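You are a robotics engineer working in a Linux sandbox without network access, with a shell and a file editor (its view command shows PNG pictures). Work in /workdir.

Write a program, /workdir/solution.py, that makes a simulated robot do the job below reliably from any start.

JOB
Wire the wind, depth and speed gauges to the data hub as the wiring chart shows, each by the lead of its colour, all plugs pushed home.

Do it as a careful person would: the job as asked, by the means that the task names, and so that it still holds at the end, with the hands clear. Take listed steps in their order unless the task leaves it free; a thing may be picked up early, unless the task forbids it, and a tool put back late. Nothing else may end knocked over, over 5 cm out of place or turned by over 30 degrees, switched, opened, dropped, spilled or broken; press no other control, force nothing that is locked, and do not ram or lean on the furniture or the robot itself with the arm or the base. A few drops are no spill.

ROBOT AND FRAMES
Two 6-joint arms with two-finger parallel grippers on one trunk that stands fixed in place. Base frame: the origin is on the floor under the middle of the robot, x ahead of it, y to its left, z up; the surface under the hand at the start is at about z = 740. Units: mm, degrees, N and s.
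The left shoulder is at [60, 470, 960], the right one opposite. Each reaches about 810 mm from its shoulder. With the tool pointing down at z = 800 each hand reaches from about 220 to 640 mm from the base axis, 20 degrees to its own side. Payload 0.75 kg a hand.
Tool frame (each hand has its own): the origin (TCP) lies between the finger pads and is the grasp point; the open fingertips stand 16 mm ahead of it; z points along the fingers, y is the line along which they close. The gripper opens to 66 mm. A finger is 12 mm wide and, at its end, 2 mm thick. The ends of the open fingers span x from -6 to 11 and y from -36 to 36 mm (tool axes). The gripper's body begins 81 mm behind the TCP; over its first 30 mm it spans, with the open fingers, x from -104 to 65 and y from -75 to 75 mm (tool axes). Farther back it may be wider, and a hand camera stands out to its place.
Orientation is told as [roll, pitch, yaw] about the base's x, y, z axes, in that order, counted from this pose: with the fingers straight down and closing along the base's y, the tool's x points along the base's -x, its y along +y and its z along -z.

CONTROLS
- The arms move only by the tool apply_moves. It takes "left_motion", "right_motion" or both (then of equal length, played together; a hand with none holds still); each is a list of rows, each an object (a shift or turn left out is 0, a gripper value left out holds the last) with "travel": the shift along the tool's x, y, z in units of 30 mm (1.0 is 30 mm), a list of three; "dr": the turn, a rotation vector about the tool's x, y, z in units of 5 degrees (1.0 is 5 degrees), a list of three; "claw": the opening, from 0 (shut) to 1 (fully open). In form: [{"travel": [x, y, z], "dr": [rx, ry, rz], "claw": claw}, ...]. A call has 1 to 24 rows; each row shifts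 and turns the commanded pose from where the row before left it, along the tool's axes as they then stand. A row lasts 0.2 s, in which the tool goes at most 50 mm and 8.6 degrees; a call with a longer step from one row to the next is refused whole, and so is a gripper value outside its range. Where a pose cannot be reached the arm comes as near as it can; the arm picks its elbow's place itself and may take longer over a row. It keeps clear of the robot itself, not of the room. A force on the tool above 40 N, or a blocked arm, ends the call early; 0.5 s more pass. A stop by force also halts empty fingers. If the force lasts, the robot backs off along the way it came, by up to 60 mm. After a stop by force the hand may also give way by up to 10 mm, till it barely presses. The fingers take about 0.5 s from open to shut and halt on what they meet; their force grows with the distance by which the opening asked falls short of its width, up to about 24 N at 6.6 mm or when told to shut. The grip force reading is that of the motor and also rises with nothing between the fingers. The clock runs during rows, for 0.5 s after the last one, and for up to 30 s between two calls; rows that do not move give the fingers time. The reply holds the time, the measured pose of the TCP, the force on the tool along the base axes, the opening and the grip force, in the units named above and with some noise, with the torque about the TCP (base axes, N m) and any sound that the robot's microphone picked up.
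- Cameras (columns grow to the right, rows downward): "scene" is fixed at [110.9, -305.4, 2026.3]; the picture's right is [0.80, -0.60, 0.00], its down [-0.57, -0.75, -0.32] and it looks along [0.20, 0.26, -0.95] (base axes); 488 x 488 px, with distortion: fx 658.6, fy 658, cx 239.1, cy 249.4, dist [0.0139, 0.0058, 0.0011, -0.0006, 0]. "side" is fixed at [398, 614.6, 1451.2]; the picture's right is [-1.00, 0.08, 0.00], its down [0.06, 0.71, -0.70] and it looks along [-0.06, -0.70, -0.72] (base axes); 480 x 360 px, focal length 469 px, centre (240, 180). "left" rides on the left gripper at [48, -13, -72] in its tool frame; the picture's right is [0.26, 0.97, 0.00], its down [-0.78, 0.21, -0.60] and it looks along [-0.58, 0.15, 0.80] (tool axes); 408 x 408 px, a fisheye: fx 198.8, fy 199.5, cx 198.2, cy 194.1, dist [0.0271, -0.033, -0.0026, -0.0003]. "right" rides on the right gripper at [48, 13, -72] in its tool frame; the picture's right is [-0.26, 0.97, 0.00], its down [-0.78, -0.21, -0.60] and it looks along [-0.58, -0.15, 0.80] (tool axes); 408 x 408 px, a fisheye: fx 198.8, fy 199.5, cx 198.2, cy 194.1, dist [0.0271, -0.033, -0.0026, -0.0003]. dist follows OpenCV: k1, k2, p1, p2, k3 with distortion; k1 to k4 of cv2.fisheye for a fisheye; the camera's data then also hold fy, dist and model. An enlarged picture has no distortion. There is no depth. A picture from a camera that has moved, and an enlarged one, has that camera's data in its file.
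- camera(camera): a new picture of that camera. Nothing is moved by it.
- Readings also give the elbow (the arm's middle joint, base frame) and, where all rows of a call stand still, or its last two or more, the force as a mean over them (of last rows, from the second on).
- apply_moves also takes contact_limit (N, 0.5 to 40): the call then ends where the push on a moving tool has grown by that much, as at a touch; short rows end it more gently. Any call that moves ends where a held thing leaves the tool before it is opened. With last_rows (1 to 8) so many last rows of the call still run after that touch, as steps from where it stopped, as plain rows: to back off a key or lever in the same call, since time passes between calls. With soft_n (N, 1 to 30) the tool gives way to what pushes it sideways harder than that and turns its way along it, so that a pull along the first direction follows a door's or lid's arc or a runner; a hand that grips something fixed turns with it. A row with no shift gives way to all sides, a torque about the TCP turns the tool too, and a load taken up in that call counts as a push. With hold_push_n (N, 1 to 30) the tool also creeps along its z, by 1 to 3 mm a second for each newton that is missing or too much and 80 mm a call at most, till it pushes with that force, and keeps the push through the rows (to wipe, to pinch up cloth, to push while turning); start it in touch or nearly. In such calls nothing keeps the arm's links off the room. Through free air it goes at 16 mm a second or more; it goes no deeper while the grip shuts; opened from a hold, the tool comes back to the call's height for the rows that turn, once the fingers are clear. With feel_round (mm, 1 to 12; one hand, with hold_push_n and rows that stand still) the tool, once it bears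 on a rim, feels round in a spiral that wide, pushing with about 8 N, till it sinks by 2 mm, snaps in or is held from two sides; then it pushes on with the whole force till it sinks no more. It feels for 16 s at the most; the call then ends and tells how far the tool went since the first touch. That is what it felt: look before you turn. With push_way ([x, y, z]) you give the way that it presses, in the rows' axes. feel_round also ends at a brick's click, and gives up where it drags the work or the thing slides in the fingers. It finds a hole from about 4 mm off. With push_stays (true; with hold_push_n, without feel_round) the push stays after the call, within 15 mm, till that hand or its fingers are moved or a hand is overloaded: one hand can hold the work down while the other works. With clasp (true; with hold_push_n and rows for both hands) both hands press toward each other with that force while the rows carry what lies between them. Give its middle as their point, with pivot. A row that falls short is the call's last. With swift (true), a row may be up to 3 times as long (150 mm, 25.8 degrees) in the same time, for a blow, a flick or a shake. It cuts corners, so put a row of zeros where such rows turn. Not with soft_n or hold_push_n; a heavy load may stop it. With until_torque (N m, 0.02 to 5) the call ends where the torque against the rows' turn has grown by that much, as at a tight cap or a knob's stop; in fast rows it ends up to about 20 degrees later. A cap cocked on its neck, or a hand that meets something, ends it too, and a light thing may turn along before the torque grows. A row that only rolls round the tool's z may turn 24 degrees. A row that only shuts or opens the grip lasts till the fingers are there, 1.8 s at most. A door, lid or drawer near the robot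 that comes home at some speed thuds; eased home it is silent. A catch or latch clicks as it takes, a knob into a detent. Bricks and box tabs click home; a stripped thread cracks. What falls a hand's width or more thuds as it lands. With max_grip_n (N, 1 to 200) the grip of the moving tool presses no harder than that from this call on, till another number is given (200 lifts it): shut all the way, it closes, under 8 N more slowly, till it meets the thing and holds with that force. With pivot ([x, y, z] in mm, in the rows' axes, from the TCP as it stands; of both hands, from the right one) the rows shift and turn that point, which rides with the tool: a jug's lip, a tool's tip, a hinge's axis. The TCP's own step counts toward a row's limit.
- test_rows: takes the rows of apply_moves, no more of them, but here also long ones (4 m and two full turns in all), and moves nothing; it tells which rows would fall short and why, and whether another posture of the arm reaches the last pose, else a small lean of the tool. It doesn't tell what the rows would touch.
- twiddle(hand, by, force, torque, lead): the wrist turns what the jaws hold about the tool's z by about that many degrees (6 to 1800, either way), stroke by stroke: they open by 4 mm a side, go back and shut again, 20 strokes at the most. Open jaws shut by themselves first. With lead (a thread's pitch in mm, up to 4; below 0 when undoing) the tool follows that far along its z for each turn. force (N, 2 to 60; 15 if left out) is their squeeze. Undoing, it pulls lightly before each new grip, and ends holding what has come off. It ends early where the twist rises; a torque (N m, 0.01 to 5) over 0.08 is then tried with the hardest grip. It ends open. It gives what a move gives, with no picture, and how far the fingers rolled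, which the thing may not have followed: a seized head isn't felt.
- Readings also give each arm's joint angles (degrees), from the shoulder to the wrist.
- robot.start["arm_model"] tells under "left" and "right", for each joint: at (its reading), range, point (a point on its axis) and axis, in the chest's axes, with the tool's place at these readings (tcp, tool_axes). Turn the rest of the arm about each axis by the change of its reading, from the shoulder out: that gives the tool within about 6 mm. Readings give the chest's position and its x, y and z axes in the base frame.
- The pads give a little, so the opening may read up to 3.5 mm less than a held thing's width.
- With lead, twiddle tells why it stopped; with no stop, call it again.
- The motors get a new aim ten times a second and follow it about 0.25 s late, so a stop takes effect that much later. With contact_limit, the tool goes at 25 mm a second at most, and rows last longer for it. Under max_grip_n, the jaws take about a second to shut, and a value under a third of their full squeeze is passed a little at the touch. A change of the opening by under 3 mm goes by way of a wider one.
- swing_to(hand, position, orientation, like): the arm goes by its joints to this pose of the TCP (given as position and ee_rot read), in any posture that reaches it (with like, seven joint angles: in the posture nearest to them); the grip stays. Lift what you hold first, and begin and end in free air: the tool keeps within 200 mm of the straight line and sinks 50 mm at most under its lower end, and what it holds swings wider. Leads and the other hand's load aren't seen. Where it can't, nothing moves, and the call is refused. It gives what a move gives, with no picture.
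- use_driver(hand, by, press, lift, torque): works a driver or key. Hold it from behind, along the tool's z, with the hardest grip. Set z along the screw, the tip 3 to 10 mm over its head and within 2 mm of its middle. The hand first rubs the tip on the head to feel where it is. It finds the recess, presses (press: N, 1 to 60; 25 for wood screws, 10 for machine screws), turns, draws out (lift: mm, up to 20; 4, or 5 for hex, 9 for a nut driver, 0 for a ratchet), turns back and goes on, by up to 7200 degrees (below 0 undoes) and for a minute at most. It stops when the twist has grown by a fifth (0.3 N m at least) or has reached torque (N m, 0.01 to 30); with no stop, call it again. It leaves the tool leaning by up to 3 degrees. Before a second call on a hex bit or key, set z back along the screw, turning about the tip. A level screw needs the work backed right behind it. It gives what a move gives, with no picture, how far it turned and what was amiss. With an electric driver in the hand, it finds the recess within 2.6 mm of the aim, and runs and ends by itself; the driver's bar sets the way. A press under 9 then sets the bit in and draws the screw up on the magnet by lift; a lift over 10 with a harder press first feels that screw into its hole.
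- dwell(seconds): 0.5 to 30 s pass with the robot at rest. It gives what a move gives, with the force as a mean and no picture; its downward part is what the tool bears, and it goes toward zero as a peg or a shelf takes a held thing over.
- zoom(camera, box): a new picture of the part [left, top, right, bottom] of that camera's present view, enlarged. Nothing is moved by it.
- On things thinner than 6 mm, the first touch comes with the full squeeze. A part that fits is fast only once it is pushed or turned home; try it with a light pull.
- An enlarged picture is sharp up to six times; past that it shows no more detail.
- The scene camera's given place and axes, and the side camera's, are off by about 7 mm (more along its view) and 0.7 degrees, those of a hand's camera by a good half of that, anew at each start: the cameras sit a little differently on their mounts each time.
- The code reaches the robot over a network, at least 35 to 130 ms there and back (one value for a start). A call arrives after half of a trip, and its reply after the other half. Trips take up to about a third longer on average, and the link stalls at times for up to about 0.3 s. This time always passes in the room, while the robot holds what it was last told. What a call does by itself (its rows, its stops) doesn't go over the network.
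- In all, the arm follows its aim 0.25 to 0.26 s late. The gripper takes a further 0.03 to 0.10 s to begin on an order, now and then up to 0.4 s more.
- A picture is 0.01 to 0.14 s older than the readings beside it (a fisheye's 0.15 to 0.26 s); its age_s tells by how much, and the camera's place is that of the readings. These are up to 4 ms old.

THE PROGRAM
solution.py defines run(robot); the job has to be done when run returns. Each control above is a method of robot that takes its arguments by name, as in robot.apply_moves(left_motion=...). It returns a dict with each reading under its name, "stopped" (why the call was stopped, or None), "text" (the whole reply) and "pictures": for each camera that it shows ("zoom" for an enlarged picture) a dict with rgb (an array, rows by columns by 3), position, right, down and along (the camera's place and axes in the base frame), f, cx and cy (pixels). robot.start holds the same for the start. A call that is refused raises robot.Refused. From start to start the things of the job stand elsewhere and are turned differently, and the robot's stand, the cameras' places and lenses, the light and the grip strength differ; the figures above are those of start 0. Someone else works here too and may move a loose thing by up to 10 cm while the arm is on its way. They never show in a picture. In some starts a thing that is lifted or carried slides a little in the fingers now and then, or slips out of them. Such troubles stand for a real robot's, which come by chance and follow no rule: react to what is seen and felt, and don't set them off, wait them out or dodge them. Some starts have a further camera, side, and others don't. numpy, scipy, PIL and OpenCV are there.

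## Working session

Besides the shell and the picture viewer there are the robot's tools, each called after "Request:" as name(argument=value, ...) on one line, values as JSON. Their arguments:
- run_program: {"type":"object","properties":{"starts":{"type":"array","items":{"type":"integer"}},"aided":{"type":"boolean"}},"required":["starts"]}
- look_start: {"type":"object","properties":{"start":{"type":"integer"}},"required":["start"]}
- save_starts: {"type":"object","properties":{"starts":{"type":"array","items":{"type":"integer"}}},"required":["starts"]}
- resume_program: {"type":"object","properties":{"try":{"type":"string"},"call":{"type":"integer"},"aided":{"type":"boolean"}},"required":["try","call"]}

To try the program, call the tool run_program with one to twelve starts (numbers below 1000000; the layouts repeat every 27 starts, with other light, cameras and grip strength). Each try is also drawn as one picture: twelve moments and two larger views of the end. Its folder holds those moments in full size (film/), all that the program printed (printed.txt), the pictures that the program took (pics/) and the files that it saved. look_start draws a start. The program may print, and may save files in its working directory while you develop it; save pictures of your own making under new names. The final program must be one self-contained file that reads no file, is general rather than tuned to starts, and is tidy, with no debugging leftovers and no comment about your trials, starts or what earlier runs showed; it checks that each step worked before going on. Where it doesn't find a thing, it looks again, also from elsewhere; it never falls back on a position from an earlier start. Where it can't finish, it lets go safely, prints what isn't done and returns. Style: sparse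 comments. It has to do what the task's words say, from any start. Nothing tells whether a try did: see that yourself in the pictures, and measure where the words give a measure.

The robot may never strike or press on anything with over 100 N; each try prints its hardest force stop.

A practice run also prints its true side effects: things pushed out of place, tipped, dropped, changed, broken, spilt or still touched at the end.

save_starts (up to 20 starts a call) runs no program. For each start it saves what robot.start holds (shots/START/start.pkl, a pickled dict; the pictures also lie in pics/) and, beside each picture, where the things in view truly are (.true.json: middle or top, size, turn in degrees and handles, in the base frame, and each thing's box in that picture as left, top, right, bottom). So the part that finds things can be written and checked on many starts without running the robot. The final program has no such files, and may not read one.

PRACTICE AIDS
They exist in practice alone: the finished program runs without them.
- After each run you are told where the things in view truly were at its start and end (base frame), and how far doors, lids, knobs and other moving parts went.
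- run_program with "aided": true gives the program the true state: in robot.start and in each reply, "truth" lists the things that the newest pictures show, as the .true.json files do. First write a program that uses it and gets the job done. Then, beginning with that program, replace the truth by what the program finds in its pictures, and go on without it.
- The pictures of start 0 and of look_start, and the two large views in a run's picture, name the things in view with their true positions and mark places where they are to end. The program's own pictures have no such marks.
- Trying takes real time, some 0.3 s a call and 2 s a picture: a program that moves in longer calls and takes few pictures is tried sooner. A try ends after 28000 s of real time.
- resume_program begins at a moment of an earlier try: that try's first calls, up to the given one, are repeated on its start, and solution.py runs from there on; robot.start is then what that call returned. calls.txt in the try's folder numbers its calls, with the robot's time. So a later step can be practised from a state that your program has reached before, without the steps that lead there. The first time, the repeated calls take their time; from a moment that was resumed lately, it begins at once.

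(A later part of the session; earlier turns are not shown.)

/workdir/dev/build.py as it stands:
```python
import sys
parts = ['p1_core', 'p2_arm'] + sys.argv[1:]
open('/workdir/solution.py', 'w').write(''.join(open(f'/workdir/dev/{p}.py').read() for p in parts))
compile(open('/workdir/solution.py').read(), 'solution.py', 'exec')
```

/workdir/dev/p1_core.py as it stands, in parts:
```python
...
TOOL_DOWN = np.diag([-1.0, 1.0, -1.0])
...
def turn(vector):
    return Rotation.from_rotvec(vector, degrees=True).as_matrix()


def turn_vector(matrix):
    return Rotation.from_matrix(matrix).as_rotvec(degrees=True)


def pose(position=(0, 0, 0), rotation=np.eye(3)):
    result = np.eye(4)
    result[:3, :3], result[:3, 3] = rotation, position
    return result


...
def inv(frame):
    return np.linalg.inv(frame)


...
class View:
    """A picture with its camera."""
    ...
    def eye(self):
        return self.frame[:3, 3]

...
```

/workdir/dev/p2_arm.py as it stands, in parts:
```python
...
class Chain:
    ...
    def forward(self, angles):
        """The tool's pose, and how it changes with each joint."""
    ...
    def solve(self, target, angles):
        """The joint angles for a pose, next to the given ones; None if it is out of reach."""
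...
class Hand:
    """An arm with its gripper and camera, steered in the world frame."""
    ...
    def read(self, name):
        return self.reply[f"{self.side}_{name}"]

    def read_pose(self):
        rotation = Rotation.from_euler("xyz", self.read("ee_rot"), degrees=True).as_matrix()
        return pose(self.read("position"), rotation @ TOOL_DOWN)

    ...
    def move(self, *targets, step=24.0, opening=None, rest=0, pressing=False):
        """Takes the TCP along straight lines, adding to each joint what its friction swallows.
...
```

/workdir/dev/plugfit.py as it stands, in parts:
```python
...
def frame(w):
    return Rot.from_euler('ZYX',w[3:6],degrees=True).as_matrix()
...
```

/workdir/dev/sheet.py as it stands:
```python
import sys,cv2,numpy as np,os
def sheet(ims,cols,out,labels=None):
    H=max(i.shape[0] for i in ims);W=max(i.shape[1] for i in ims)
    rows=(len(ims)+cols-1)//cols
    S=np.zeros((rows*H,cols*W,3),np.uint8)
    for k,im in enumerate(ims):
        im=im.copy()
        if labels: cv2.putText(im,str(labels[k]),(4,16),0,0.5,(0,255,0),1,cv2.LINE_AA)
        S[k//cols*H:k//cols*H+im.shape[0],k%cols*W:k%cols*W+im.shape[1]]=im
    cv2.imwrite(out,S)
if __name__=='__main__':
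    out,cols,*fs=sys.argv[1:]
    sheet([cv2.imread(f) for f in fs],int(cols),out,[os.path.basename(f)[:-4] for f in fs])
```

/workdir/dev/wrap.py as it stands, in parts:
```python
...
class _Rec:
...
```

```bash
cd /workdir/runs/008_start0 && head -40 printed.txt; ls dbg; python3 ../../dev/sheet.py ../../tmp/a.png 4 obs_35.png obs_14.png obs_4.png obs_d-1.png obs_d2.png obs_d5.png obs_d14.png obs_open.png; python3 ../../dev/sheet.py ../../tmp/b.png 3 $(ls dbg/*.jpg | tail -6)
```

```text
[  5     7] panel [525.9  48.4 782. ] r[-0.   0.  -0.3]
[  5     7] red [(0.78, array([426.8,  46.7]), -30), (0.76, array([406.3, -45.7]), -30), (0.37, array([ 372.2, -299.5]), 0)]
[  5     7] yellow [(0.85, array([429.6, 235.8]), 15), (0.84, array([432.8, 140.8]), 15), (0.47, array([516. , 297.7]), -90), (0.44, array([493.2, 298. ]), -83)]
[  5     7] blue [(0.78, array([ 482.8, -234.1]), 30), (0.75, array([ 432. , -152.6]), 30)]
[  5     7] [('y', [406.0, 237.0, 748.0], 16, 90), ('y', [409.0, 141.0, 748.0], 13, 90), ('r', [407.0, 59.0, 748.0], -28, 90), ('r', [386.0, -33.0, 748.0], -28, 90), ('b', [412.0, -157.0, 748.0], 32, 90), ('b', [462.0, -238.0, 748.0], 32, 90)]
[  7    14] find_fingertips left True [-6.3  1.9  0.9]
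[  9    18] sight_panel left [93 96 90 96 76  0] shift [-1.7 -6.8 -2.1] tilt [ 0.  -0.1 -1. ]
[ 13    29] find_fingertips right False [0. 0. 0.]
[ 15    32] sight_panel right [ 96  96 100  92 100  95] shift [-6.4  4.7  0.2] tilt [-3.3 -1.4  4.4]
[ 17    36] [(0.79, array([397.6, -46.9]), -30)]
[ 18    36] plug [399.6 -47.2 745.8] r[ -0.2  -0.  -28.4] 1.0
[ 20    38] plug [399.7 -46.8 746.3] r[ -0.2  -0.4 -28.5] 1.0
[ 21    40] miss [ 0.2 -1.   1.4] [1.11, 1.87, 2.63]
[ 22    41] miss [ 0.2 -0.9  1.1] [-5.83, -9.57, 4.65]
[ 23    42] width 15.4
[ 27    53] miss [ 0.6 -2.7  2.2]
[ 31    57] miss [0.5 1.1 1.7]
[ 33    57] sight_panel right [100  28  78  89   1  98] shift [-6.1  1.8  0.7] tilt [-2.8 -1.6  4.2]
[ 33    57] in hand [-1.6 -0.7  0.9] r[-3.9 -1.5 -0.5] 0.92 tip [-35.7  -2.4   3.5] [-3.1 -1.7 -0.6]
[ 34    57] [('r', [423.0, 61.0, 748.0], -28, 90), ('r', [462.0, -5.0, 785.0], -1, 92)]
[ 35    60] miss [-0.6 -0.8 -1.9]
[ 39    64] miss [-2.  -0.8 -3.1]
[ 41    64] sight_panel right [100  53  90  43  12  95] shift [-6.3  1.2  0.6] tilt [-2.9 -1.6  4.2]
[ 41    64] in hand [-1.9 -0.8  0.8] r[-5.7 -1.4 -0.6] 0.91 tip [-16.5  -1.4  -3.4] [-2.2  0.2  0.3]
[ 42    64] [('r', [432.0, 63.0, 748.0], -26, 90), ('r', [481.0, -4.0, 779.0], 0, 90)]
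[ 43    66] miss [ 2.9 -0.9  5.4]
[ 47    71] miss [ 0.6  0.7 -0.3]
[ 49    71] sight_panel right [100 100  51  53  56  95] shift [-6.5  1.1  0.3] tilt [-2.9 -1.7  4.2]
[ 49    71] in hand [-1.8 -0.8  0.9] r[-6.7 -1.4 -0.6] 0.91 tip [-3.5  0.6 -0.4] [-0.9 -0.3  0. ]
[ 50    71] [('r', [445.0, 67.0, 748.0], -22, 90), ('r', [494.0, -2.0, 782.0], 0, 90)]
[ 51    73] miss [-0.1 -0.6  1. ]
[ 54    76] miss [-0.1 -0.   0.1]
[ 56    76] sight_panel right [100 100  48  62  48  96] shift [-6.7  1.4  0.2] tilt [-2.9 -1.8  4.2]
[ 56    76] in hand [-1.8 -1.1  1. ] r[-6.9 -1.3 -0.7] 0.9 tip [-4.3  0.   0. ] [-0.2  0.1 -0. ]
[ 57    76] [('r', [445.0, 67.0, 748.0], -22, 90), ('r', [493.0, -3.0, 782.0], 0, 90)]
[ 58    78] -1 tip [-0.5  0.8  2.2] [-5.91, -6.79, 1.13] [-0.03, -0.11, 0.03]
[ 59    78] [('r', [445.0, 67.0, 748.0], -22, 90), ('r', [497.0, -2.0, 784.0], 0, 90)]
[ 60    80] 2 tip [0.2 3.2 4.8] [-11.51, -11.98, 1.72] [0.06, -0.12, 0.04]
[ 61    80] [('r', [445.0, 67.0, 748.0], -22, 90), ('r', [498.0, 1.0, 787.0], 0, 90)]
[ 62    82] 5 tip [0.1 6.1 4. ] [-12.43, -12.32, 2.43] [0.16, -0.05, 0.04]
005_001_panel0.jpg
005_001_panel1.jpg
009_002_panel0.jpg
015_003_panel0.jpg
018_004_plug0.jpg
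020_005_plug0.jpg
033_006_panel0.jpg
033_006_panel1.jpg
033_007_plug0.jpg
041_008_panel0.jpg
041_008_panel1.jpg
041_009_plug0.jpg
049_010_panel0.jpg
049_010_panel1.jpg
049_011_plug0.jpg
056_012_panel0.jpg
056_012_panel1.jpg
056_013_plug0.jpg
```

View /workdir/tmp/a.png

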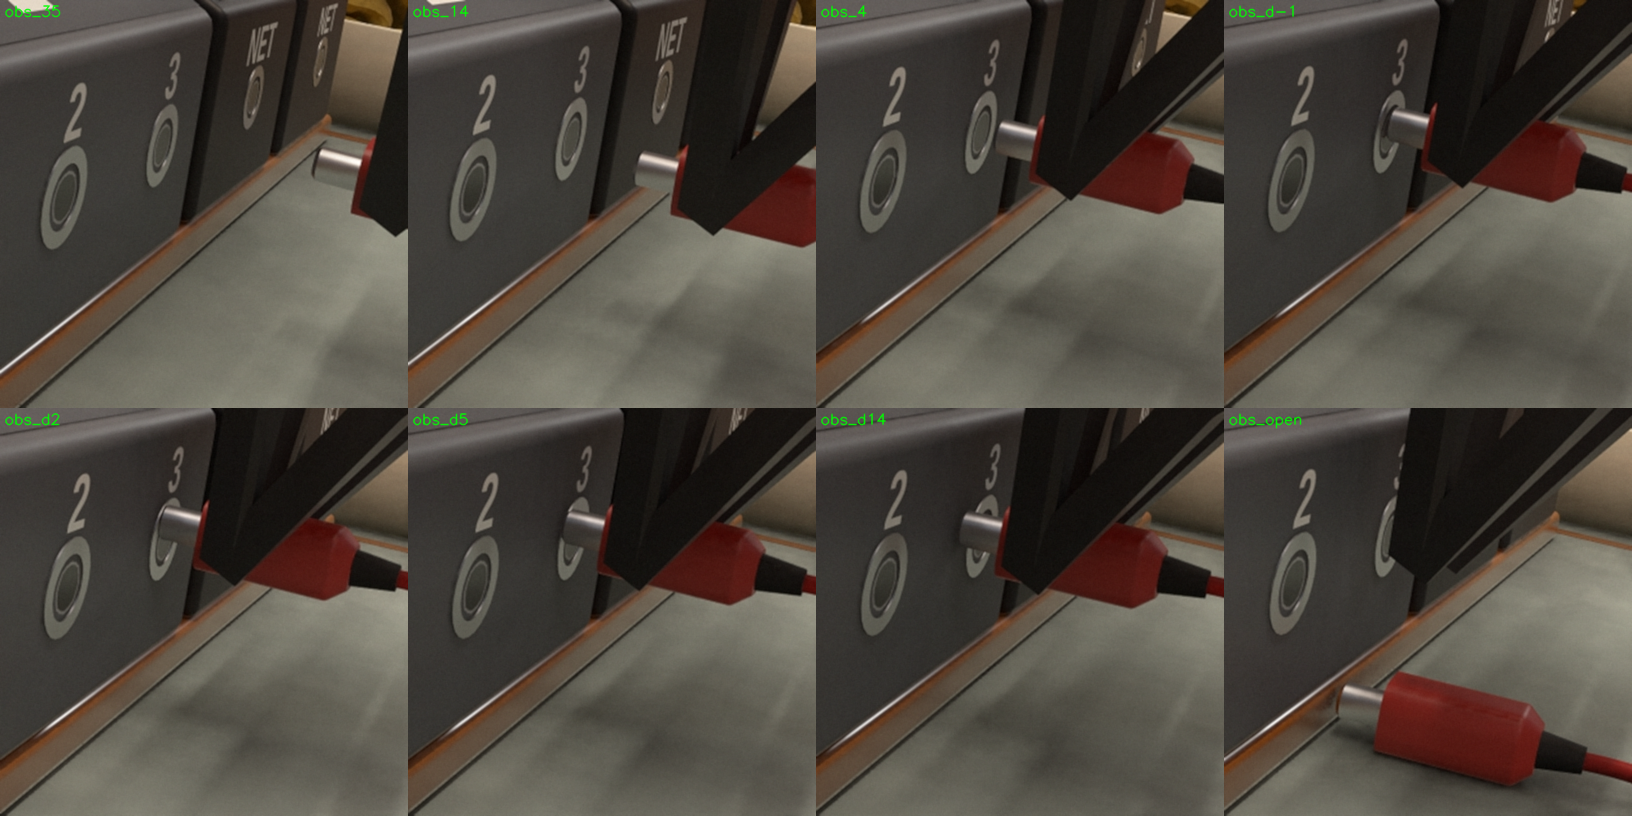

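View /workdir/tmp/b.png

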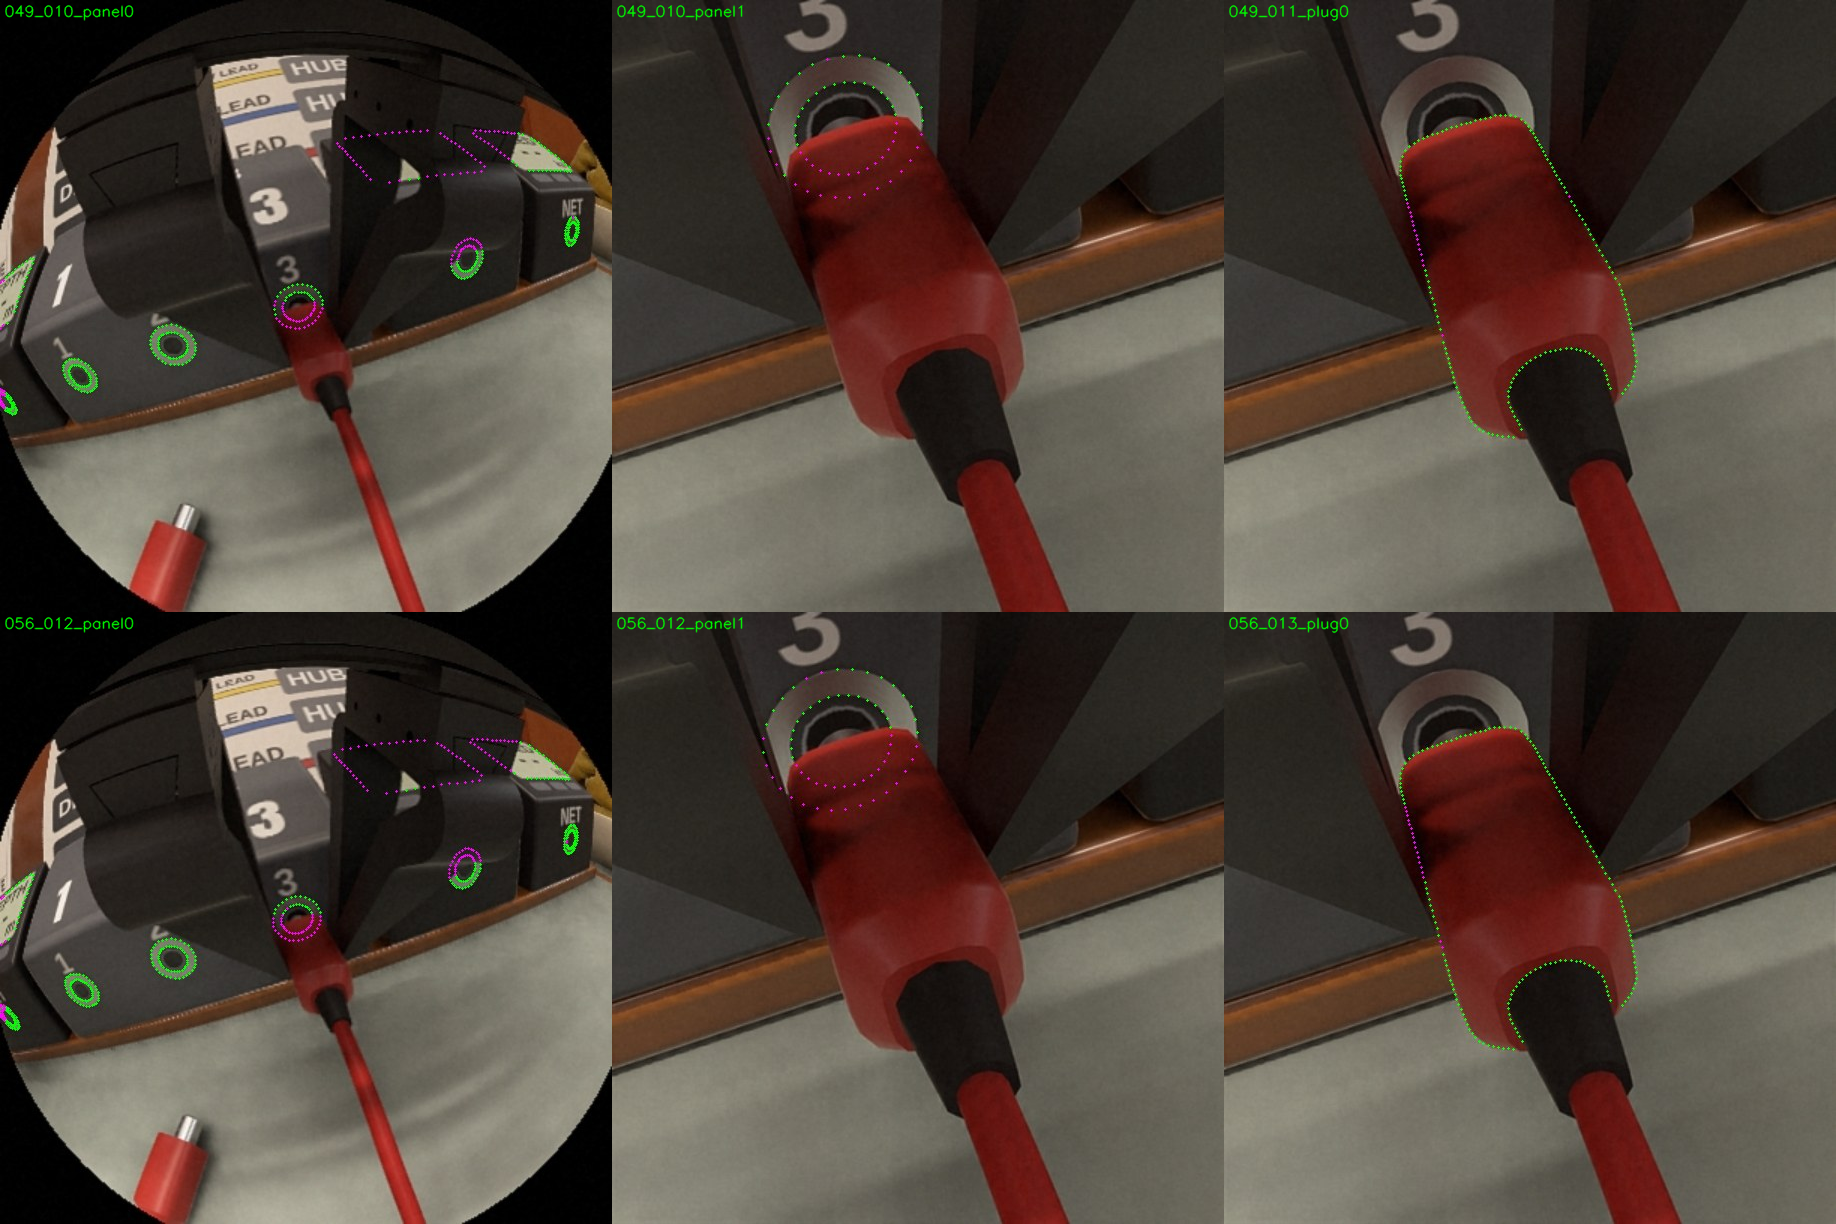

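```bash
cd /workdir && cat > dev/load.py <<'EOF'
import pickle,glob,os,sys
import numpy as np
np.set_printoptions(suppress=True,linewidth=220,precision=2)
def calls(run):
    out=[]
    with open(f'/workdir/runs/{run}/calls.pkl','rb') as f:
        while True:
            try: out.append(pickle.load(f))
            except EOFError: return out
def lib(*parts):
    ns={}
    exec(''.join(open(f'/workdir/dev/{p}.py').read() for p in ('p1_core','p2_arm')+parts),ns); return ns
EOF
cat > tmp/t4.py <<'EOF'
import sys; sys.path.insert(0,'dev')
from load import *; globals().update(lib())
C=calls('008_start0'); st=pickle.load(open('shots/0/start.pkl','rb'))
class Rb: start=st
h=Hand(Rb,'right'); cmd=h.read_pose(); pq=None;pc=None
for i,(n,kw,r) in enumerate(C):
    if n=='apply_moves' and 'right_motion' in kw:
        for row in kw['right_motion']: cmd=cmd@pose(np.array(row.get('travel',[0,0,0]))*30,turn(np.array(row.get('dr',[0,0,0]))*5.))
        h.reply=r; q=h.chain.solve(h.read_pose(),np.array(r['right_joint angles'])[h.chain.joints]); c=h.chain.solve(cmd,q)
        if pq is not None: print(i+1,len(kw['right_motion']),'dc',c-pc,'dq',q-pq,'lag',c-q, 'q',q.round(0))
        pq,pc=q,c
from sheet import sheet
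sheet([C[i][2]['pictures']['zoom']['rgb'][::-1,::-1,::-1] for i in (6,12)],2,'tmp/a.png')
EOF
python3 tmp/t4.py
```

```text
11 24 dc [ 54.51  48.44 -28.31  -0.39 -18.62  54.56] dq [ 54.87  47.72 -29.08  -0.72 -18.08  54.98] lag [-0.02  0.35  0.56 -0.38 -0.06 -0.03] q [54. 31. 86. -0. 63. 55.]
12 2 dc [ 0.  0. -0. -0.  0.  0.] dq [-0.   -0.02  0.08 -0.   -0.06 -0.  ] lag [-0.02  0.37  0.48 -0.38  0.   -0.03] q [54. 31. 86. -0. 63. 55.]
14 13 dc [  2.46   1.01   6.18 -51.24 -19.39  37.29] dq [  2.33   1.03   6.02 -51.26 -19.08  36.82] lag [ 0.11  0.35  0.64 -0.36 -0.31  0.44] q [ 57.  32.  92. -51.  44.  91.]
16 11 dc [  3.23  17.01 -27.99  27.4   23.62  13.19] dq [  3.23  17.18 -27.44  27.15  23.43  13.35] lag [ 0.1   0.18  0.09 -0.11 -0.12  0.29] q [ 60.  49.  65. -24.  67. 105.]
19 5 dc [ 0.56  0.85  4.39 -1.03 -5.01  0.98] dq [ 0.54  1.14  3.14 -0.97 -4.52  0.94] lag [ 0.13 -0.12  1.33 -0.18 -0.61  0.32] q [ 60.  51.  68. -25.  63. 106.]
21 6 dc [ 0.03  2.19  0.15 -0.53 -2.02  1.18] dq [ 0.01  1.87  0.53 -0.65 -2.09  1.31] lag [ 0.15  0.21  0.95 -0.06 -0.53  0.19] q [ 60.  52.  69. -26.  61. 107.]
22 3 dc [ 0.04  0.3  -1.11  0.13  0.43 -0.14] dq [ 0.    0.12 -0.18  0.05  0.15 -0.04] lag [ 0.19  0.39  0.02  0.03 -0.25  0.09] q [ 60.  53.  68. -26.  61. 107.]
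23 1 dc [-0.  0. -0.  0.  0. -0.] dq [ 0.03  0.16 -0.31  0.09  0.62 -0.16] lag [ 0.15  0.24  0.33 -0.06 -0.87  0.26] q [ 61.  53.  68. -26.  62. 107.]
24 5 dc [-0.02 -7.25 -0.02  1.28  5.39 -2.84] dq [ 0.03 -5.5   0.17  1.1   4.43 -2.48] lag [ 0.1  -1.52  0.13  0.12  0.09 -0.1 ] q [ 61.  47.  68. -24.  66. 104.]
27 8 dc [ -6.52   9.43 -12.38   2.2  -10.65 -34.03] dq [ -6.49   7.66 -12.07   2.41 -10.05 -34.17] lag [ 0.06  0.25 -0.18 -0.09 -0.51  0.04] q [ 54.  55.  56. -22.  56.  70.]
28 3 dc [ 0.53  0.49 -0.46 -0.27 -0.15  0.13] dq [ 0.49  0.51 -0.51 -0.31 -0.47  0.23] lag [ 0.1   0.23 -0.13 -0.04 -0.19 -0.06] q [ 55.  55.  56. -22.  55.  70.]
29 3 dc [-0.52  0.    0.8   0.05  0.69 -0.1 ] dq [-0.33  0.08  0.26  0.14  0.4  -0.16] lag [-0.09  0.15  0.42 -0.13  0.1  -0.01] q [ 54.  55.  56. -22.  56.  70.]
30 3 dc [ 0.37 -1.42 -0.95 -0.08 -0.45  0.06] dq [ 0.05 -0.09 -0.59 -0.04 -0.06 -0.17] lag [ 0.23 -1.18  0.06 -0.17 -0.29  0.22] q [ 54.  55.  55. -22.  56.  70.]
31 3 dc [ 0.04  0.01  1.13 -0.04  0.    0.22] dq [ 0.03 -0.07  0.2   0.07 -0.07  0.03] lag [ 0.24 -1.1   0.99 -0.28 -0.22  0.41] q [ 54.  55.  56. -22.  56.  70.]
35 7 dc [-3.03  3.54 -4.94  4.54 -1.25 -4.84] dq [-2.67  2.46 -4.31  4.34 -1.   -4.37] lag [-0.12 -0.02  0.35 -0.08 -0.47 -0.06] q [ 52.  58.  51. -18.  55.  66.]
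36 3 dc [-0.06 -1.47 -0.05  0.23 -0.13 -0.49] dq [-0.09 -0.03 -0.14  0.38 -0.28 -0.81] lag [-0.08 -1.47  0.44 -0.22 -0.31  0.26] q [ 52.  58.  51. -18.  54.  65.]
37 3 dc [ 0.31 -0.12  0.84 -0.14  0.52  0.32] dq [ 0.01 -0.12  0.97  0.09  0.11  0.33] lag [ 0.22 -1.46  0.31 -0.45  0.1   0.25] q [ 52.  58.  52. -17.  55.  65.]
38 4 dc [ 0.   -0.01 -1.61 -0.24  0.03 -0.  ] dq [ 0.03  0.02 -1.43 -0.32  0.18  0.13] lag [ 0.19 -1.49  0.13 -0.37 -0.06  0.12] q [ 52.  58.  51. -18.  55.  65.]
39 3 dc [-0.    0.01  1.3   0.08 -0.5  -0.14] dq [ 0.06 -0.12  1.32  0.08 -0.61 -0.29] lag [ 0.13 -1.36  0.11 -0.36  0.06  0.27] q [ 52.  57.  52. -18.  54.  65.]
43 5 dc [-1.5   1.93 -2.44  1.43 -1.12 -1.09] dq [-1.36  0.41 -2.25  1.07 -0.46 -0.72] lag [-0.02  0.17 -0.09 -0.   -0.6  -0.11] q [ 50.  58.  50. -17.  54.  64.]
44 4 dc [ 0.42  0.23  1.3   0.34 -0.64 -0.37] dq [ 0.07  0.52 -0.2   0.83 -0.21 -0.9 ] lag [ 0.33 -0.12  1.41 -0.49 -1.04  0.42] q [ 50.  58.  50. -16.  53.  63.]
45 3 dc [ 0.08 -1.63  0.78 -0.5  -0.45  0.55] dq [ 0.25 -0.05  1.35 -0.62 -1.02  0.97] lag [ 0.15 -1.7   0.84 -0.37 -0.47  0.  ] q [ 51.  58.  51. -16.  52.  64.]
46 4 dc [-0.46 -0.26 -1.34  0.16  0.93 -0.45] dq [-0.2  -0.14 -0.67  0.04  0.9  -0.59] lag [-0.11 -1.82  0.18 -0.25 -0.44  0.14] q [ 50.  58.  50. -16.  53.  64.]
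47 3 dc [-0.   -0.09  0.81  0.1  -0.67  0.14] dq [ 0.01 -0.01 -0.02  0.04 -0.55  0.13] lag [-0.12 -1.91  1.01 -0.19 -0.56  0.15] q [ 50.  58.  50. -16.  53.  64.]
51 3 dc [-0.24 -0.71  1.34  0.72 -1.22 -0.12] dq [-0.25 -0.83  1.34  0.71 -0.93 -0.21] lag [-0.11 -1.79  1.01 -0.18 -0.85  0.24] q [ 50.  57.  52. -16.  52.  64.]
52 3 dc [-0.    1.46 -0.05  0.   -0.27  0.09] dq [ 0.03  0.1  -0.04 -0.03 -0.72  0.01] lag [-0.15 -0.44  0.99 -0.15 -0.4   0.32] q [ 50.  57.  52. -16.  51.  64.]
53 3 dc [0.   0.   0.06 0.01 0.79 0.09] dq [-0.02 -0.03  0.06  0.02  1.01  0.16] lag [-0.13 -0.41  0.99 -0.17 -0.62  0.25] q [ 50.  57.  52. -16.  52.  64.]
54 3 dc [-0.    0.03 -0.   -0.01 -0.94 -0.07] dq [-0.    0.01 -0.    0.05 -0.55 -0.07] lag [-0.12 -0.39  0.99 -0.22 -1.01  0.25] q [ 50.  57.  52. -16.  52.  64.]
58 5 dc [-0.28  0.38 -1.47  0.2   0.37 -0.4 ] dq [-0.32 -0.07 -0.07  0.21 -0.8  -0.24] lag [-0.08  0.06 -0.41 -0.23  0.16  0.09] q [ 50.  57.  52. -15.  51.  64.]
60 5 dc [-0.23  0.53 -1.07  0.22  0.48 -0.46] dq [ 0.01  0.19 -0.9   0.43  0.46 -0.39] lag [-0.32  0.4  -0.59 -0.44  0.18  0.02] q [ 50.  58.  51. -15.  51.  63.]
62 7 dc [-0.23  0.55 -1.11  0.22  0.48 -0.46] dq [ 0.15  0.88 -1.69  0.29  1.04 -0.35] lag [-0.7   0.07 -0.   -0.52 -0.38 -0.09] q [ 50.  58.  49. -15.  52.  63.]
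64 10 dc [-0.23  0.57 -1.15  0.22  0.5  -0.46] dq [ 0.09  0.63 -1.28  0.25  0.83 -0.15] lag [-1.02  0.02  0.13 -0.55 -0.71 -0.39] q [ 50.  59.  48. -14.  53.  63.]
66 12 dc [-0.23  0.59 -1.18  0.21  0.52 -0.46] dq [ 0.11  0.73 -1.6   0.42  0.8  -0.76] lag [-1.36 -0.12  0.54 -0.76 -0.99 -0.09] q [ 50.  60.  46. -14.  54.  62.]
68 15 dc [-0.23  0.61 -1.23  0.24  0.52 -0.46] dq [ 0.1   0.65 -1.32  0.32  0.69 -0.66] lag [-1.69 -0.16  0.63 -0.84 -1.17  0.11] q [ 50.  60.  45. -14.  55.  61.]
70 3 dc [ 1.57 -0.34 -0.22  0.64  0.42  0.12] dq [ 0.08  0.12 -0.74  0.27  0.45 -0.  ] lag [-0.2  -0.62  1.15 -0.47 -1.19  0.23] q [ 50.  61.  44. -13.  55.  61.]
71 1 dc [-0. -0.  0.  0.  0. -0.] dq [-0.21 -0.08  0.46 -0.29 -1.04  0.13] lag [ 0.01 -0.54  0.69 -0.18 -0.14  0.1 ] q [ 50.  60.  44. -14.  54.  61.]
73 10 dc [ 0.02 -5.9  -4.61  1.3   8.95 -2.45] dq [-0.04 -4.09 -5.26  1.53  9.6  -2.71] lag [ 0.06 -2.36  1.34 -0.4  -0.79  0.35] q [ 50.  56.  39. -12.  64.  59.]
```

View /workdir/tmp/a.png

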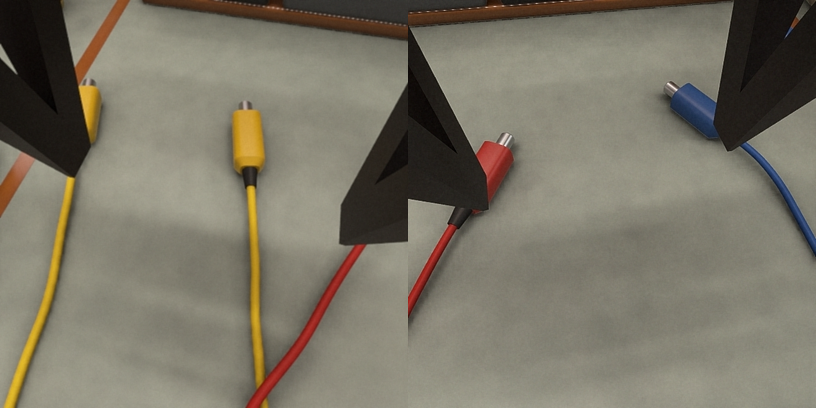

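```bash
cd /workdir && cat > tmp/t4.py <<'EOF'
import sys; sys.path.insert(0,'dev')
from load import *; globals().update(lib())
C=calls('008_start0'); st=pickle.load(open('shots/0/start.pkl','rb'))
class Rb: start=st
h=Hand(Rb,'right'); cmd=h.read_pose(); pq=None;pc=None;t=0
for i,(n,kw,r) in enumerate(C):
    if n=='apply_moves' and 'right_motion' in kw:
        for row in kw['right_motion']: cmd=cmd@pose(np.array(row.get('travel',[0,0,0]))*30,turn(np.array(row.get('dr',[0,0,0]))*5.))
        h.reply=r; q=np.array(r['right_joint angles'])[h.chain.joints]; q2=h.chain.solve(h.read_pose(),q); c=h.chain.solve(cmd,q)
        if pq is not None and 26<i<62: print(i+1,r['time'],len(kw['right_motion']),'dc',c-pc,'dq',q-pq,'ik-q',q2-q,'cart',h.read_pose()[:3,3]-cmd[:3,3],r['right_mean force'] if 'right_mean force' in r else '')
        pq,pc=q,c
    if n in('camera','zoom') and kw['camera']=='right' and i>26:
        p=list(r['pictures'].values())[0]; T=View(p).frame@inv(h.mount); print('      pic',T[:3,3]-h.read_pose()[:3,3],turn_vector(T[:3,:3]@h.read_pose()[:3,:3].T))
print(C[51][1]); print(C[52][1]); print(C[57][1])
EOF
python3 tmp/t4.py
```

```text
28 53.8 3 dc [ 0.53  0.49 -0.46 -0.27 -0.15  0.13] dq [ 0.5  0.5 -0.5 -0.4 -0.5  0.3] ik-q [-0.04 -0.07  0.07 -0.   -0.06 -0.06] cart [ 0.49 -1.24  1.55] [-6.79, -9.87, 2.05]
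29 54.9 3 dc [-0.52  0.    0.8   0.05  0.68 -0.1 ] dq [-0.4  0.   0.3  0.1  0.3 -0.2] ik-q [ 0.03  0.01  0.03  0.03  0.04 -0.02] cart [0.64 3.23 3.95] [1.67, 2.38, 0.98]
30 56.1 3 dc [ 0.37 -1.42 -0.95 -0.08 -0.45  0.06] dq [ 0.   0.  -0.7  0.1  0.1 -0.3] ik-q [ 0.08 -0.08  0.14 -0.11 -0.12  0.11] cart [ -0.67  -4.86 -12.73] [-0.09, -0.28, -2.25]
31 57.2 3 dc [ 0.04  0.01  1.13 -0.04  0.    0.22] dq [ 0.1  0.   0.1  0.  -0.1  0.1] ik-q [ 0.01 -0.15  0.24 -0.04 -0.09  0.05] cart [ 2.05 -0.57 -6.47] [5.66, 7.71, -2.17]
      pic [0.11 0.1  0.43] [-0.1  -0.01 -0.  ]
      pic [0.11 0.1  0.43] [-0.1  -0.01  0.  ]
35 59.5 7 dc [-3.03  3.54 -4.94  4.54 -1.25 -4.84] dq [-2.7  2.3 -4.1  4.3 -1.1 -4.4] ik-q [0.04 0.   0.03 0.   0.01 0.08] cart [-0.8   0.89  1.38] [-5.4, -6.59, 1.95]
36 60.7 3 dc [-0.06 -1.47 -0.05  0.23 -0.13 -0.49] dq [-0.1  0.  -0.2  0.4 -0.3 -0.8] ik-q [ 0.05 -0.03  0.1  -0.02  0.03  0.07] cart [ -2.95  -1.6  -13.96] [1.16, 1.77, -2.98]
37 61.8 3 dc [ 0.31 -0.12  0.84 -0.14  0.52  0.32] dq [0.  0.  0.9 0.  0.2 0.4] ik-q [ 0.06 -0.15  0.16  0.07 -0.06  0.  ] cart [ -0.83  -2.85 -14.36] [9.65, 12.47, -4.4]
38 63.2 4 dc [ 0.   -0.01 -1.61 -0.24  0.03 -0.  ] dq [ 0.1 -0.1 -1.2 -0.3  0.   0.2] ik-q [-0.01 -0.03 -0.06  0.05  0.12 -0.07] cart [ -1.58  -3.83 -16.01] [6.36, 8.26, -4.13]
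39 64.4 3 dc [-0.    0.01  1.3   0.08 -0.5  -0.14] dq [ 0.1 -0.1  1.2  0.1 -0.5 -0.4] ik-q [-0.05 -0.05  0.06  0.03  0.    0.04] cart [ -1.84  -2.91 -14.49] [6.8, 8.57, -4.67]
      pic [-0.1   0.06  0.26] [-0.06 -0.03  0.02]
      pic [-0.1   0.06  0.26] [-0.06 -0.03  0.02]
43 66.2 5 dc [-1.5   1.93 -2.44  1.43 -1.12 -1.09] dq [-1.4  0.4 -2.3  1.1 -0.5 -0.6] ik-q [-0.01 -0.04  0.11 -0.    0.04 -0.08] cart [-1.11 -1.54  0.7 ] [-8.98, -10.85, 2.09]
44 67.6 4 dc [ 0.42  0.23  1.3   0.34 -0.64 -0.38] dq [ 0.1  0.5  0.   0.8 -0.3 -1. ] ik-q [-0.04 -0.03 -0.09  0.03  0.14  0.01] cart [4.01 0.25 5.88] [0.35, 1.16, 2.31]
45 68.7 3 dc [ 0.08 -1.63  0.78 -0.5  -0.45  0.55] dq [ 0.2  0.   1.2 -0.6 -0.9  0.9] ik-q [ 0.02 -0.08  0.06  0.    0.01  0.09] cart [ -0.91  -2.66 -14.48] [9.5, 11.29, -3.28]
46 70.1 4 dc [-0.46 -0.26 -1.34  0.16  0.93 -0.45] dq [-0.2 -0.2 -0.6  0.   0.9 -0.5] ik-q [ 0.02 -0.01 -0.02  0.04  0.01 -0.  ] cart [ -4.92  -3.31 -19.86] [-0.11, 0.29, -5.02]
47 71.3 3 dc [-0.   -0.09  0.81  0.1  -0.67  0.14] dq [ 0.   0.   0.   0.1 -0.6  0.1] ik-q [ 0.03 -0.02 -0.03 -0.02  0.07  0.03] cart [ -2.7   -0.83 -15.81] [10.2, 12.52, -4.18]
      pic [-0.11  0.07  0.48] [-0.   -0.05  0.04]
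      pic [-0.12  0.07  0.48] [ 0.   -0.05  0.04]
51 72.7 3 dc [-0.24 -0.71  1.34  0.72 -1.22 -0.12] dq [-0.2 -0.7  1.2  0.7 -0.8 -0.2] ik-q [-0.02 -0.15  0.1  -0.01 -0.06  0.02] cart [ -2.81  -1.42 -14.79] [11.09, 13.82, -4.33]
52 73.8 3 dc [-0.    1.46 -0.05  0.   -0.27  0.09] dq [ 0.  -0.1  0.1  0.  -0.8  0. ] ik-q [ 0.01  0.05 -0.03 -0.04  0.01  0.03] cart [0.13 2.96 0.69] [4.18, 5.37, -0.17]
53 75.0 3 dc [0.   0.   0.06 0.01 0.79 0.09] dq [0.  0.1 0.  0.  1.  0.1] ik-q [-0.01 -0.07  0.03 -0.02  0.02  0.09] cart [-0.08  2.24  0.7 ] [-1.84, -2.27, 0.43]
54 76.2 3 dc [-0.    0.03 -0.   -0.01 -0.94 -0.07] dq [ 0.   0.   0.   0.1 -0.5  0. ] ik-q [-0.01 -0.06  0.03 -0.07 -0.03  0.02] cart [-0.77  1.2   0.44] [-0.91, -0.6, 0.86]
      pic [-0.05 -0.22  0.49] [-0.01  0.03 -0.01]
      pic [-0.05 -0.22  0.49] [-0.    0.03 -0.01]
58 78.0 5 dc [-0.28  0.38 -1.48  0.21  0.37 -0.4 ] dq [-0.4  0.  -0.2  0.2 -0.7 -0.3] ik-q [ 0.07 -0.13  0.16 -0.05 -0.13  0.08] cart [-2.07  0.03 -1.85] [-5.91, -6.79, 1.13]
60 79.6 5 dc [-0.23  0.53 -1.07  0.22  0.48 -0.46] dq [ 0.1  0.2 -0.9  0.4  0.4 -0.3] ik-q [-0.02 -0.14  0.16 -0.02 -0.07 -0.01] cart [-4.32  2.42  0.75] [-11.51, -11.98, 1.72]
62 81.7 7 dc [-0.23  0.55 -1.11  0.22  0.48 -0.46] dq [ 0.1  0.8 -1.5  0.3  0.9 -0.4] ik-q [ 0.02 -0.06 -0.03 -0.03  0.07  0.04] cart [-7.3   5.35  0.02] [-12.43, -12.32, 2.43]
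{'right_motion': [{'travel': [0.2491234524561984, -0.17263285488850974, 0.4332404896725203], 'dr': [0.17256806410658151, 0.13816735599321944, -0.04092687127892438]}, {'travel': [0, 0, 0]}, {'travel': [0, 0, 0]}]}
{'right_motion': [{'travel': [0.04958279128840483, -0.09176922172507887, 0.00695644073779628], 'dr': [0.15039842631239156, 0.07614626968360813, 0.015852296910149517]}, {'travel': [0, 0, 0]}, {'travel': [0, 0, 0]}]}
{'right_motion': [{'travel': [-0.15226458642285554, 0.1283106274863182, -0.08654484156117709], 'dr': [-0.13605766229674043, -0.09464194107910663, 0.03504535606599075]}, {'travel': [-0.01424252277585083, -0.03738057863656839, 0.014632203515111542], 'dr': [0.054103644456866974, 0.027558813951662302, 0.0030291675057253593]}, {'travel': [-0.034607428399609334, 0.003849992278783058, 0.014688110640588548], 'dr': [-0.01668682934618203, -0.0074008674976646345, 0.0030826728980424267]}, {'travel': [0, 0, 0]}, {'travel': [0, 0, 0]}]}
```

```bash
cd /workdir && cat > tmp/t5.py <<'EOF'
import sys; sys.path.insert(0,'dev')
from load import *; globals().update(lib())
C=calls('008_start0'); st=pickle.load(open('shots/0/start.pkl','rb'))
class Rb: start=st
h=Hand(Rb,'right'); cmd=h.read_pose(); pq=None;pc=None;t=0
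D=[]
for i,(n,kw,r) in enumerate(C):
    if n=='apply_moves' and 'right_motion' in kw:
        for row in kw['right_motion']: cmd=cmd@pose(np.array(row.get('travel',[0,0,0]))*30,turn(np.array(row.get('dr',[0,0,0]))*5.))
        h.reply=r; q=np.array(r['right_joint angles'])[h.chain.joints]; q=h.chain.solve(h.read_pose(),q); c=h.chain.solve(cmd,q)
        if 26<i<59:
            T,J=h.chain.forward(q); w=np.r_[r['right_mean force'],np.array(r['right_torque'])]
            Jm=J.copy(); Jm[:3]*=180/np.pi/1000
            tau=-Jm.T@w
            print(i+1,'dq',(q-pq),'lag',c-q,'tau',tau); D.append((c-q,tau))
        pq=q
D=np.array(D)
for j in range(6):
    p=np.polyfit(D[:,1,j],D[:,0,j],1); print(j,p,np.std(D[:,0,j]),np.std(D[:,0,j]-np.polyval(p,D[:,1,j])))
EOF
python3 tmp/t5.py
```

```text
28 dq [ 0.49  0.51 -0.51 -0.31 -0.47  0.23] lag [ 0.1   0.23 -0.13 -0.04 -0.19 -0.06] tau [ 0.83 -0.62 -2.66 -0.2  -2.06 -0.04]
29 dq [-0.33  0.08  0.26  0.14  0.4  -0.16] lag [-0.09  0.15  0.42 -0.13  0.1  -0.01] tau [-0.3   1.23  1.3   0.18  0.75  0.06]
30 dq [ 0.05 -0.09 -0.59 -0.04 -0.06 -0.17] lag [ 0.23 -1.18  0.06 -0.17 -0.29  0.22] tau [ 0.12 -1.57 -0.97 -0.09 -0.3   0.01]
31 dq [ 0.03 -0.07  0.2   0.07 -0.07  0.03] lag [ 0.24 -1.1   0.99 -0.28 -0.22  0.41] tau [-0.63  0.41  2.18  0.13  1.9   0.04]
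35 dq [-2.67  2.46 -4.31  4.34 -1.   -4.37] lag [-0.12 -0.02  0.35 -0.08 -0.47 -0.06] tau [ 0.37 -0.41 -1.9   0.03 -1.69  0.05]
36 dq [-0.09 -0.03 -0.14  0.38 -0.28 -0.81] lag [-0.08 -1.47  0.44 -0.22 -0.31  0.26] tau [-0.18 -1.72 -0.64 -0.04  0.03  0.05]
37 dq [ 0.01 -0.12  0.97  0.09  0.11  0.33] lag [ 0.22 -1.46  0.31 -0.45  0.1   0.25] tau [-0.88  0.11  3.11  0.02  2.87 -0.03]
38 dq [ 0.03  0.02 -1.43 -0.32  0.18  0.13] lag [ 0.19 -1.49  0.13 -0.37 -0.06  0.12] tau [-0.51 -1.04  1.29 -0.19  1.57 -0.08]
39 dq [ 0.06 -0.12  1.32  0.08 -0.61 -0.29] lag [ 0.13 -1.36  0.11 -0.36  0.06  0.27] tau [-0.61 -0.83  1.72  0.02  2.05  0.03]
43 dq [-1.36  0.41 -2.25  1.07 -0.46 -0.72] lag [-0.02  0.17 -0.09 -0.   -0.6  -0.11] tau [ 0.65 -1.01 -3.15 -0.07 -2.55  0.02]
44 dq [ 0.07  0.52 -0.2   0.83 -0.21 -0.9 ] lag [ 0.33 -0.12  1.41 -0.49 -1.04  0.42] tau [-0.31  1.48  0.94  0.1   0.17  0.03]
45 dq [ 0.25 -0.05  1.35 -0.62 -1.02  0.97] lag [ 0.15 -1.7   0.84 -0.37 -0.47  0.  ] tau [-0.49  0.34  2.85  0.08  2.39 -0.02]
46 dq [-0.2  -0.14 -0.67  0.04  0.9  -0.59] lag [-0.11 -1.82  0.18 -0.25 -0.44  0.14] tau [-0.23 -2.97 -1.51 -0.22 -0.05  0.01]
47 dq [ 0.01 -0.01 -0.02  0.04 -0.55  0.13] lag [-0.12 -1.91  1.01 -0.19 -0.56  0.15] tau [-0.79 -0.09  2.84  0.1   2.61  0.06]
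51 dq [-0.25 -0.83  1.34  0.71 -0.93 -0.21] lag [-0.11 -1.79  1.01 -0.18 -0.85  0.24] tau [-0.92  0.11  3.32  0.08  2.92  0.02]
52 dq [ 0.03  0.1  -0.04 -0.03 -0.72  0.01] lag [-0.15 -0.44  0.99 -0.15 -0.4   0.32] tau [-0.39  0.89  1.69  0.06  1.11  0.  ]
53 dq [-0.02 -0.03  0.06  0.02  1.01  0.16] lag [-0.13 -0.41  0.99 -0.17 -0.62  0.25] tau [ 0.11 -0.18 -0.63  0.09 -0.48  0.06]
54 dq [-0.    0.01 -0.    0.05 -0.55 -0.07] lag [-0.12 -0.39  0.99 -0.22 -1.01  0.25] tau [-0.16  0.27 -0.09  0.04 -0.23  0.04]
58 dq [-0.32 -0.07 -0.07  0.21 -0.8  -0.24] lag [-0.08  0.06 -0.41 -0.23  0.16  0.09] tau [ 0.25 -0.74 -2.07  0.01 -1.55  0.05]
0 [-0.05  0.01] 0.15760930751665686 0.15571401269031057
1 [ 0.25 -0.76] 0.7642884321888257 0.7196854238923034
2 [0.15 0.45] 0.4950640021141136 0.3984333654557329
3 [-0.16 -0.23] 0.12838646213210606 0.1271463753009997
4 [ 0.02 -0.38] 0.3505824582203777 0.3493773510220536
5 [0.64 0.15] 0.15255615528860178 0.15065258337162632
```

```bash
cd /workdir && cat > dev/x2.py <<'EOF'


def tool_pose(position, heading=0.0, pitch=0.0, roll=0.0):
    return pose(position, turn([0, 0, heading]) @ turn([roll, 0, 0]) @ turn([0, -pitch, 0]) @ TOOL_DOWN)
def run(robot):
    robot = _Rec(robot)
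    hands = [Hand(robot, s) for s in ('left', 'right')]
    Q = {}
    for h in hands:
        h.move(tool_pose([470, 130 * h.sign, 860], pitch=25))
        r = robot.swing_to(hand=h.side, position=[470, 130 * h.sign, 830], orientation=[0, -25, 0]); h.reply = r
        Q[h] = h.chain.solve(tool_pose([470, 130 * h.sign, 830], pitch=25), h.chain.home)
    L = []
    def go(dqs, n):
        mv = {}
        for h, dq in zip(hands, dqs):
            rows = []
            for k in range(n):
                ch = inv(h.chain.forward(Q[h])[0]) @ h.chain.forward(Q[h] + dq / n)[0]; Q[h] = Q[h] + dq / n
                rows.append({"travel": (ch[:3, 3] / 30).tolist(), "dr": (turn_vector(ch[:3, :3]) / 5).tolist()})
            mv[h.side + '_motion'] = rows
        r = robot.apply_moves(**mv)
        e = []
        for h in hands:
            h.reply = r; e.append((Q[h].copy(), h.chain.solve(h.read_pose(), Q[h]), np.array(h.read('joint angles'))[h.chain.joints], h.read('ft_force')))
        L.append(e); _pk.dump(L, open('L.pkl', 'wb'))
    for j in (4, 2, 1, 0):
        s = {4: .1, 2: .1, 1: .15, 0: .05}[j]
        for sg in [1] * 12 + [-1] * 24 + [1] * 12:
            go([np.eye(6)[j] * s * sg, np.eye(6)[j] * s * sg * 2], 1)
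    for j in (4, 2, 1):
        for sg in (1, -1, -1, 1, 1, -1):
            go([np.eye(6)[j] * 1.3 * sg, np.eye(6)[j] * 1.3 * sg], 1)
        for sg in (1, -1, -1, 1, 1, -1):
            go([np.eye(6)[j] * 1.3 * sg, np.eye(6)[j] * 1.3 * sg], 6)
EOF
python3 dev/build.py wrap x2
```

```text
(no output)
```

Request:
run_program(starts=[0], aided=true)

```text
start 0: the program ran to its end; ended at 203 s after 232 calls; force stops 0; side effects: none; picture: runs/009_start0/film.png
truly, at the start (base frame, mm): yellow lead middle [297.0, 165.0, 744.0]; yellow plug middle [406.0, 237.0, 748.0], turned -74.0 degrees; yellow plug middle [409.0, 141.0, 748.0], turned -77.0 degrees; red lead middle [295.0, 62.0, 744.0]; red plug middle [407.0, 59.0, 748.0], turned -118.0 degrees; red plug middle [386.0, -33.0, 748.0], turned -118.0 degrees; blue lead middle [332.0, -235.0, 743.0]; blue plug middle [412.0, -157.0, 748.0], turned -58.0 degrees; blue plug middle [462.0, -238.0, 748.0], turned -58.0 degrees; scrap tray middle [320.0, 335.0, 752.0], turned -90.0 degrees; new filter element middle [500.0, 328.0, 776.0], turned -90.0 degrees; red t-shirt middle [365.0, -409.0, 767.0], its own corners (two of the hem, then the upper outer ends) [[393.0, -422.0, 746.0], [404.0, -399.0, 746.0], [354.0, -317.0, 745.0], [458.0, -485.0, 745.0]], the middle of its top edge [351.0, -453.0, 745.0], 25% lying open; washing basket middle [488.0, -398.0, 765.0], turned -90.0 degrees; yellow t-shirt middle [593.0, -392.0, 778.0], its own corners (two of the hem, then the upper outer ends) [[610.0, -370.0, 745.0], [602.0, -421.0, 746.0], [630.0, -474.0, 745.0], [543.0, -344.0, 745.0]], the middle of its top edge [596.0, -421.0, 811.0], 18% lying open
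truly, at the end (base frame, mm): yellow lead middle [297.0, 165.0, 744.0]; yellow plug middle [406.0, 237.0, 748.0], turned -74.0 degrees; yellow plug middle [409.0, 141.0, 748.0], turned -77.0 degrees; red lead middle [295.0, 62.0, 744.0]; red plug middle [407.0, 59.0, 748.0], turned -118.0 degrees; red plug middle [386.0, -33.0, 748.0], turned -118.0 degrees; blue lead middle [332.0, -235.0, 743.0]; blue plug middle [412.0, -157.0, 748.0], turned -58.0 degrees; blue plug middle [462.0, -238.0, 748.0], turned -58.0 degrees; new filter element middle [500.0, 328.0, 776.0], turned -90.0 degrees; scrap tray middle [320.0, 335.0, 752.0], turned -90.0 degrees; washing basket middle [488.0, -398.0, 765.0], turned -90.0 degrees; wiring chart middle [728.0, 18.0, 873.0], turned -88.0 degrees; yellow t-shirt middle [593.0, -392.0, 778.0], its own corners (two of the hem, then the upper outer ends) [[610.0, -370.0, 745.0], [602.0, -421.0, 746.0], [630.0, -474.0, 745.0], [543.0, -344.0, 745.0]], the middle of its top edge [596.0, -421.0, 811.0], 18% lying open; red t-shirt middle [365.0, -409.0, 767.0], its own corners (two of the hem, then the upper outer ends) [[393.0, -422.0, 746.0], [404.0, -399.0, 746.0], [354.0, -317.0, 745.0], [458.0, -485.0, 745.0]], the middle of its top edge [351.0, -453.0, 745.0], 25% lying open; tee bolt middle [419.0, 557.0, 807.0], turned -140.0 degrees
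```

```bash
cd /workdir && python3 -c "import matplotlib; print(matplotlib.__version__)"; cat > dev/plot.py <<'EOF'
import cv2,numpy as np
def plot(series,size=(900,220),title='',lim=None):
    im=np.full((size[1],size[0],3),255,np.uint8)
    a=np.concatenate([np.asarray(s,float) for s in series]); lo,hi=lim or (np.nanmin(a),np.nanmax(a)); hi+=1e-6
    cols=[(200,0,0),(0,0,220),(0,150,0),(0,150,200),(150,0,150),(0,0,0)]
    Y=lambda v:int(size[1]-10-(v-lo)/(hi-lo)*(size[1]-20))
    for t in np.linspace(lo,hi,5):
        cv2.line(im,(0,Y(t)),(size[0],Y(t)),(225,225,225)); cv2.putText(im,f'{t:.2f}',(2,Y(t)+4),0,.38,(0,0,0),1,cv2.LINE_AA)
    for s,c in zip(series,cols):
        p=[(int(45+i/(max(len(s)-1,1))*(size[0]-50)),Y(v)) for i,v in enumerate(s)]
        for a,b in zip(p,p[1:]): cv2.line(im,a,b,c,1,cv2.LINE_AA)
        for a in p: cv2.circle(im,a,1,c,-1)
    cv2.putText(im,title,(60,14),0,.45,(0,0,0),1,cv2.LINE_AA); return im
EOF
cat > tmp/t6.py <<'EOF'
import sys; sys.path.insert(0,'dev')
from load import *; from plot import *; from sheet import sheet
L=pickle.load(open('runs/009_start0/L.pkl','rb'))
ims=[]
for j in range(6):
    for k in range(2):
        c=np.array([e[k][0][j] for e in L]); q=np.array([e[k][1][j] for e in L])
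        ims.append(plot([c-c[0],q-c[0]],(950,240),f'J{j+1} arm{k}'))
sheet(ims,2,'tmp/a.png')
EOF
python3 tmp/t6.py
```

```text
Traceback (most recent call last):
  File "<string>", line 1, in <module>
    import matplotlib; print(matplotlib.__version__)
    ^^^^^^^^^^^^^^^^^
ModuleNotFoundError: No module named 'matplotlib'
```

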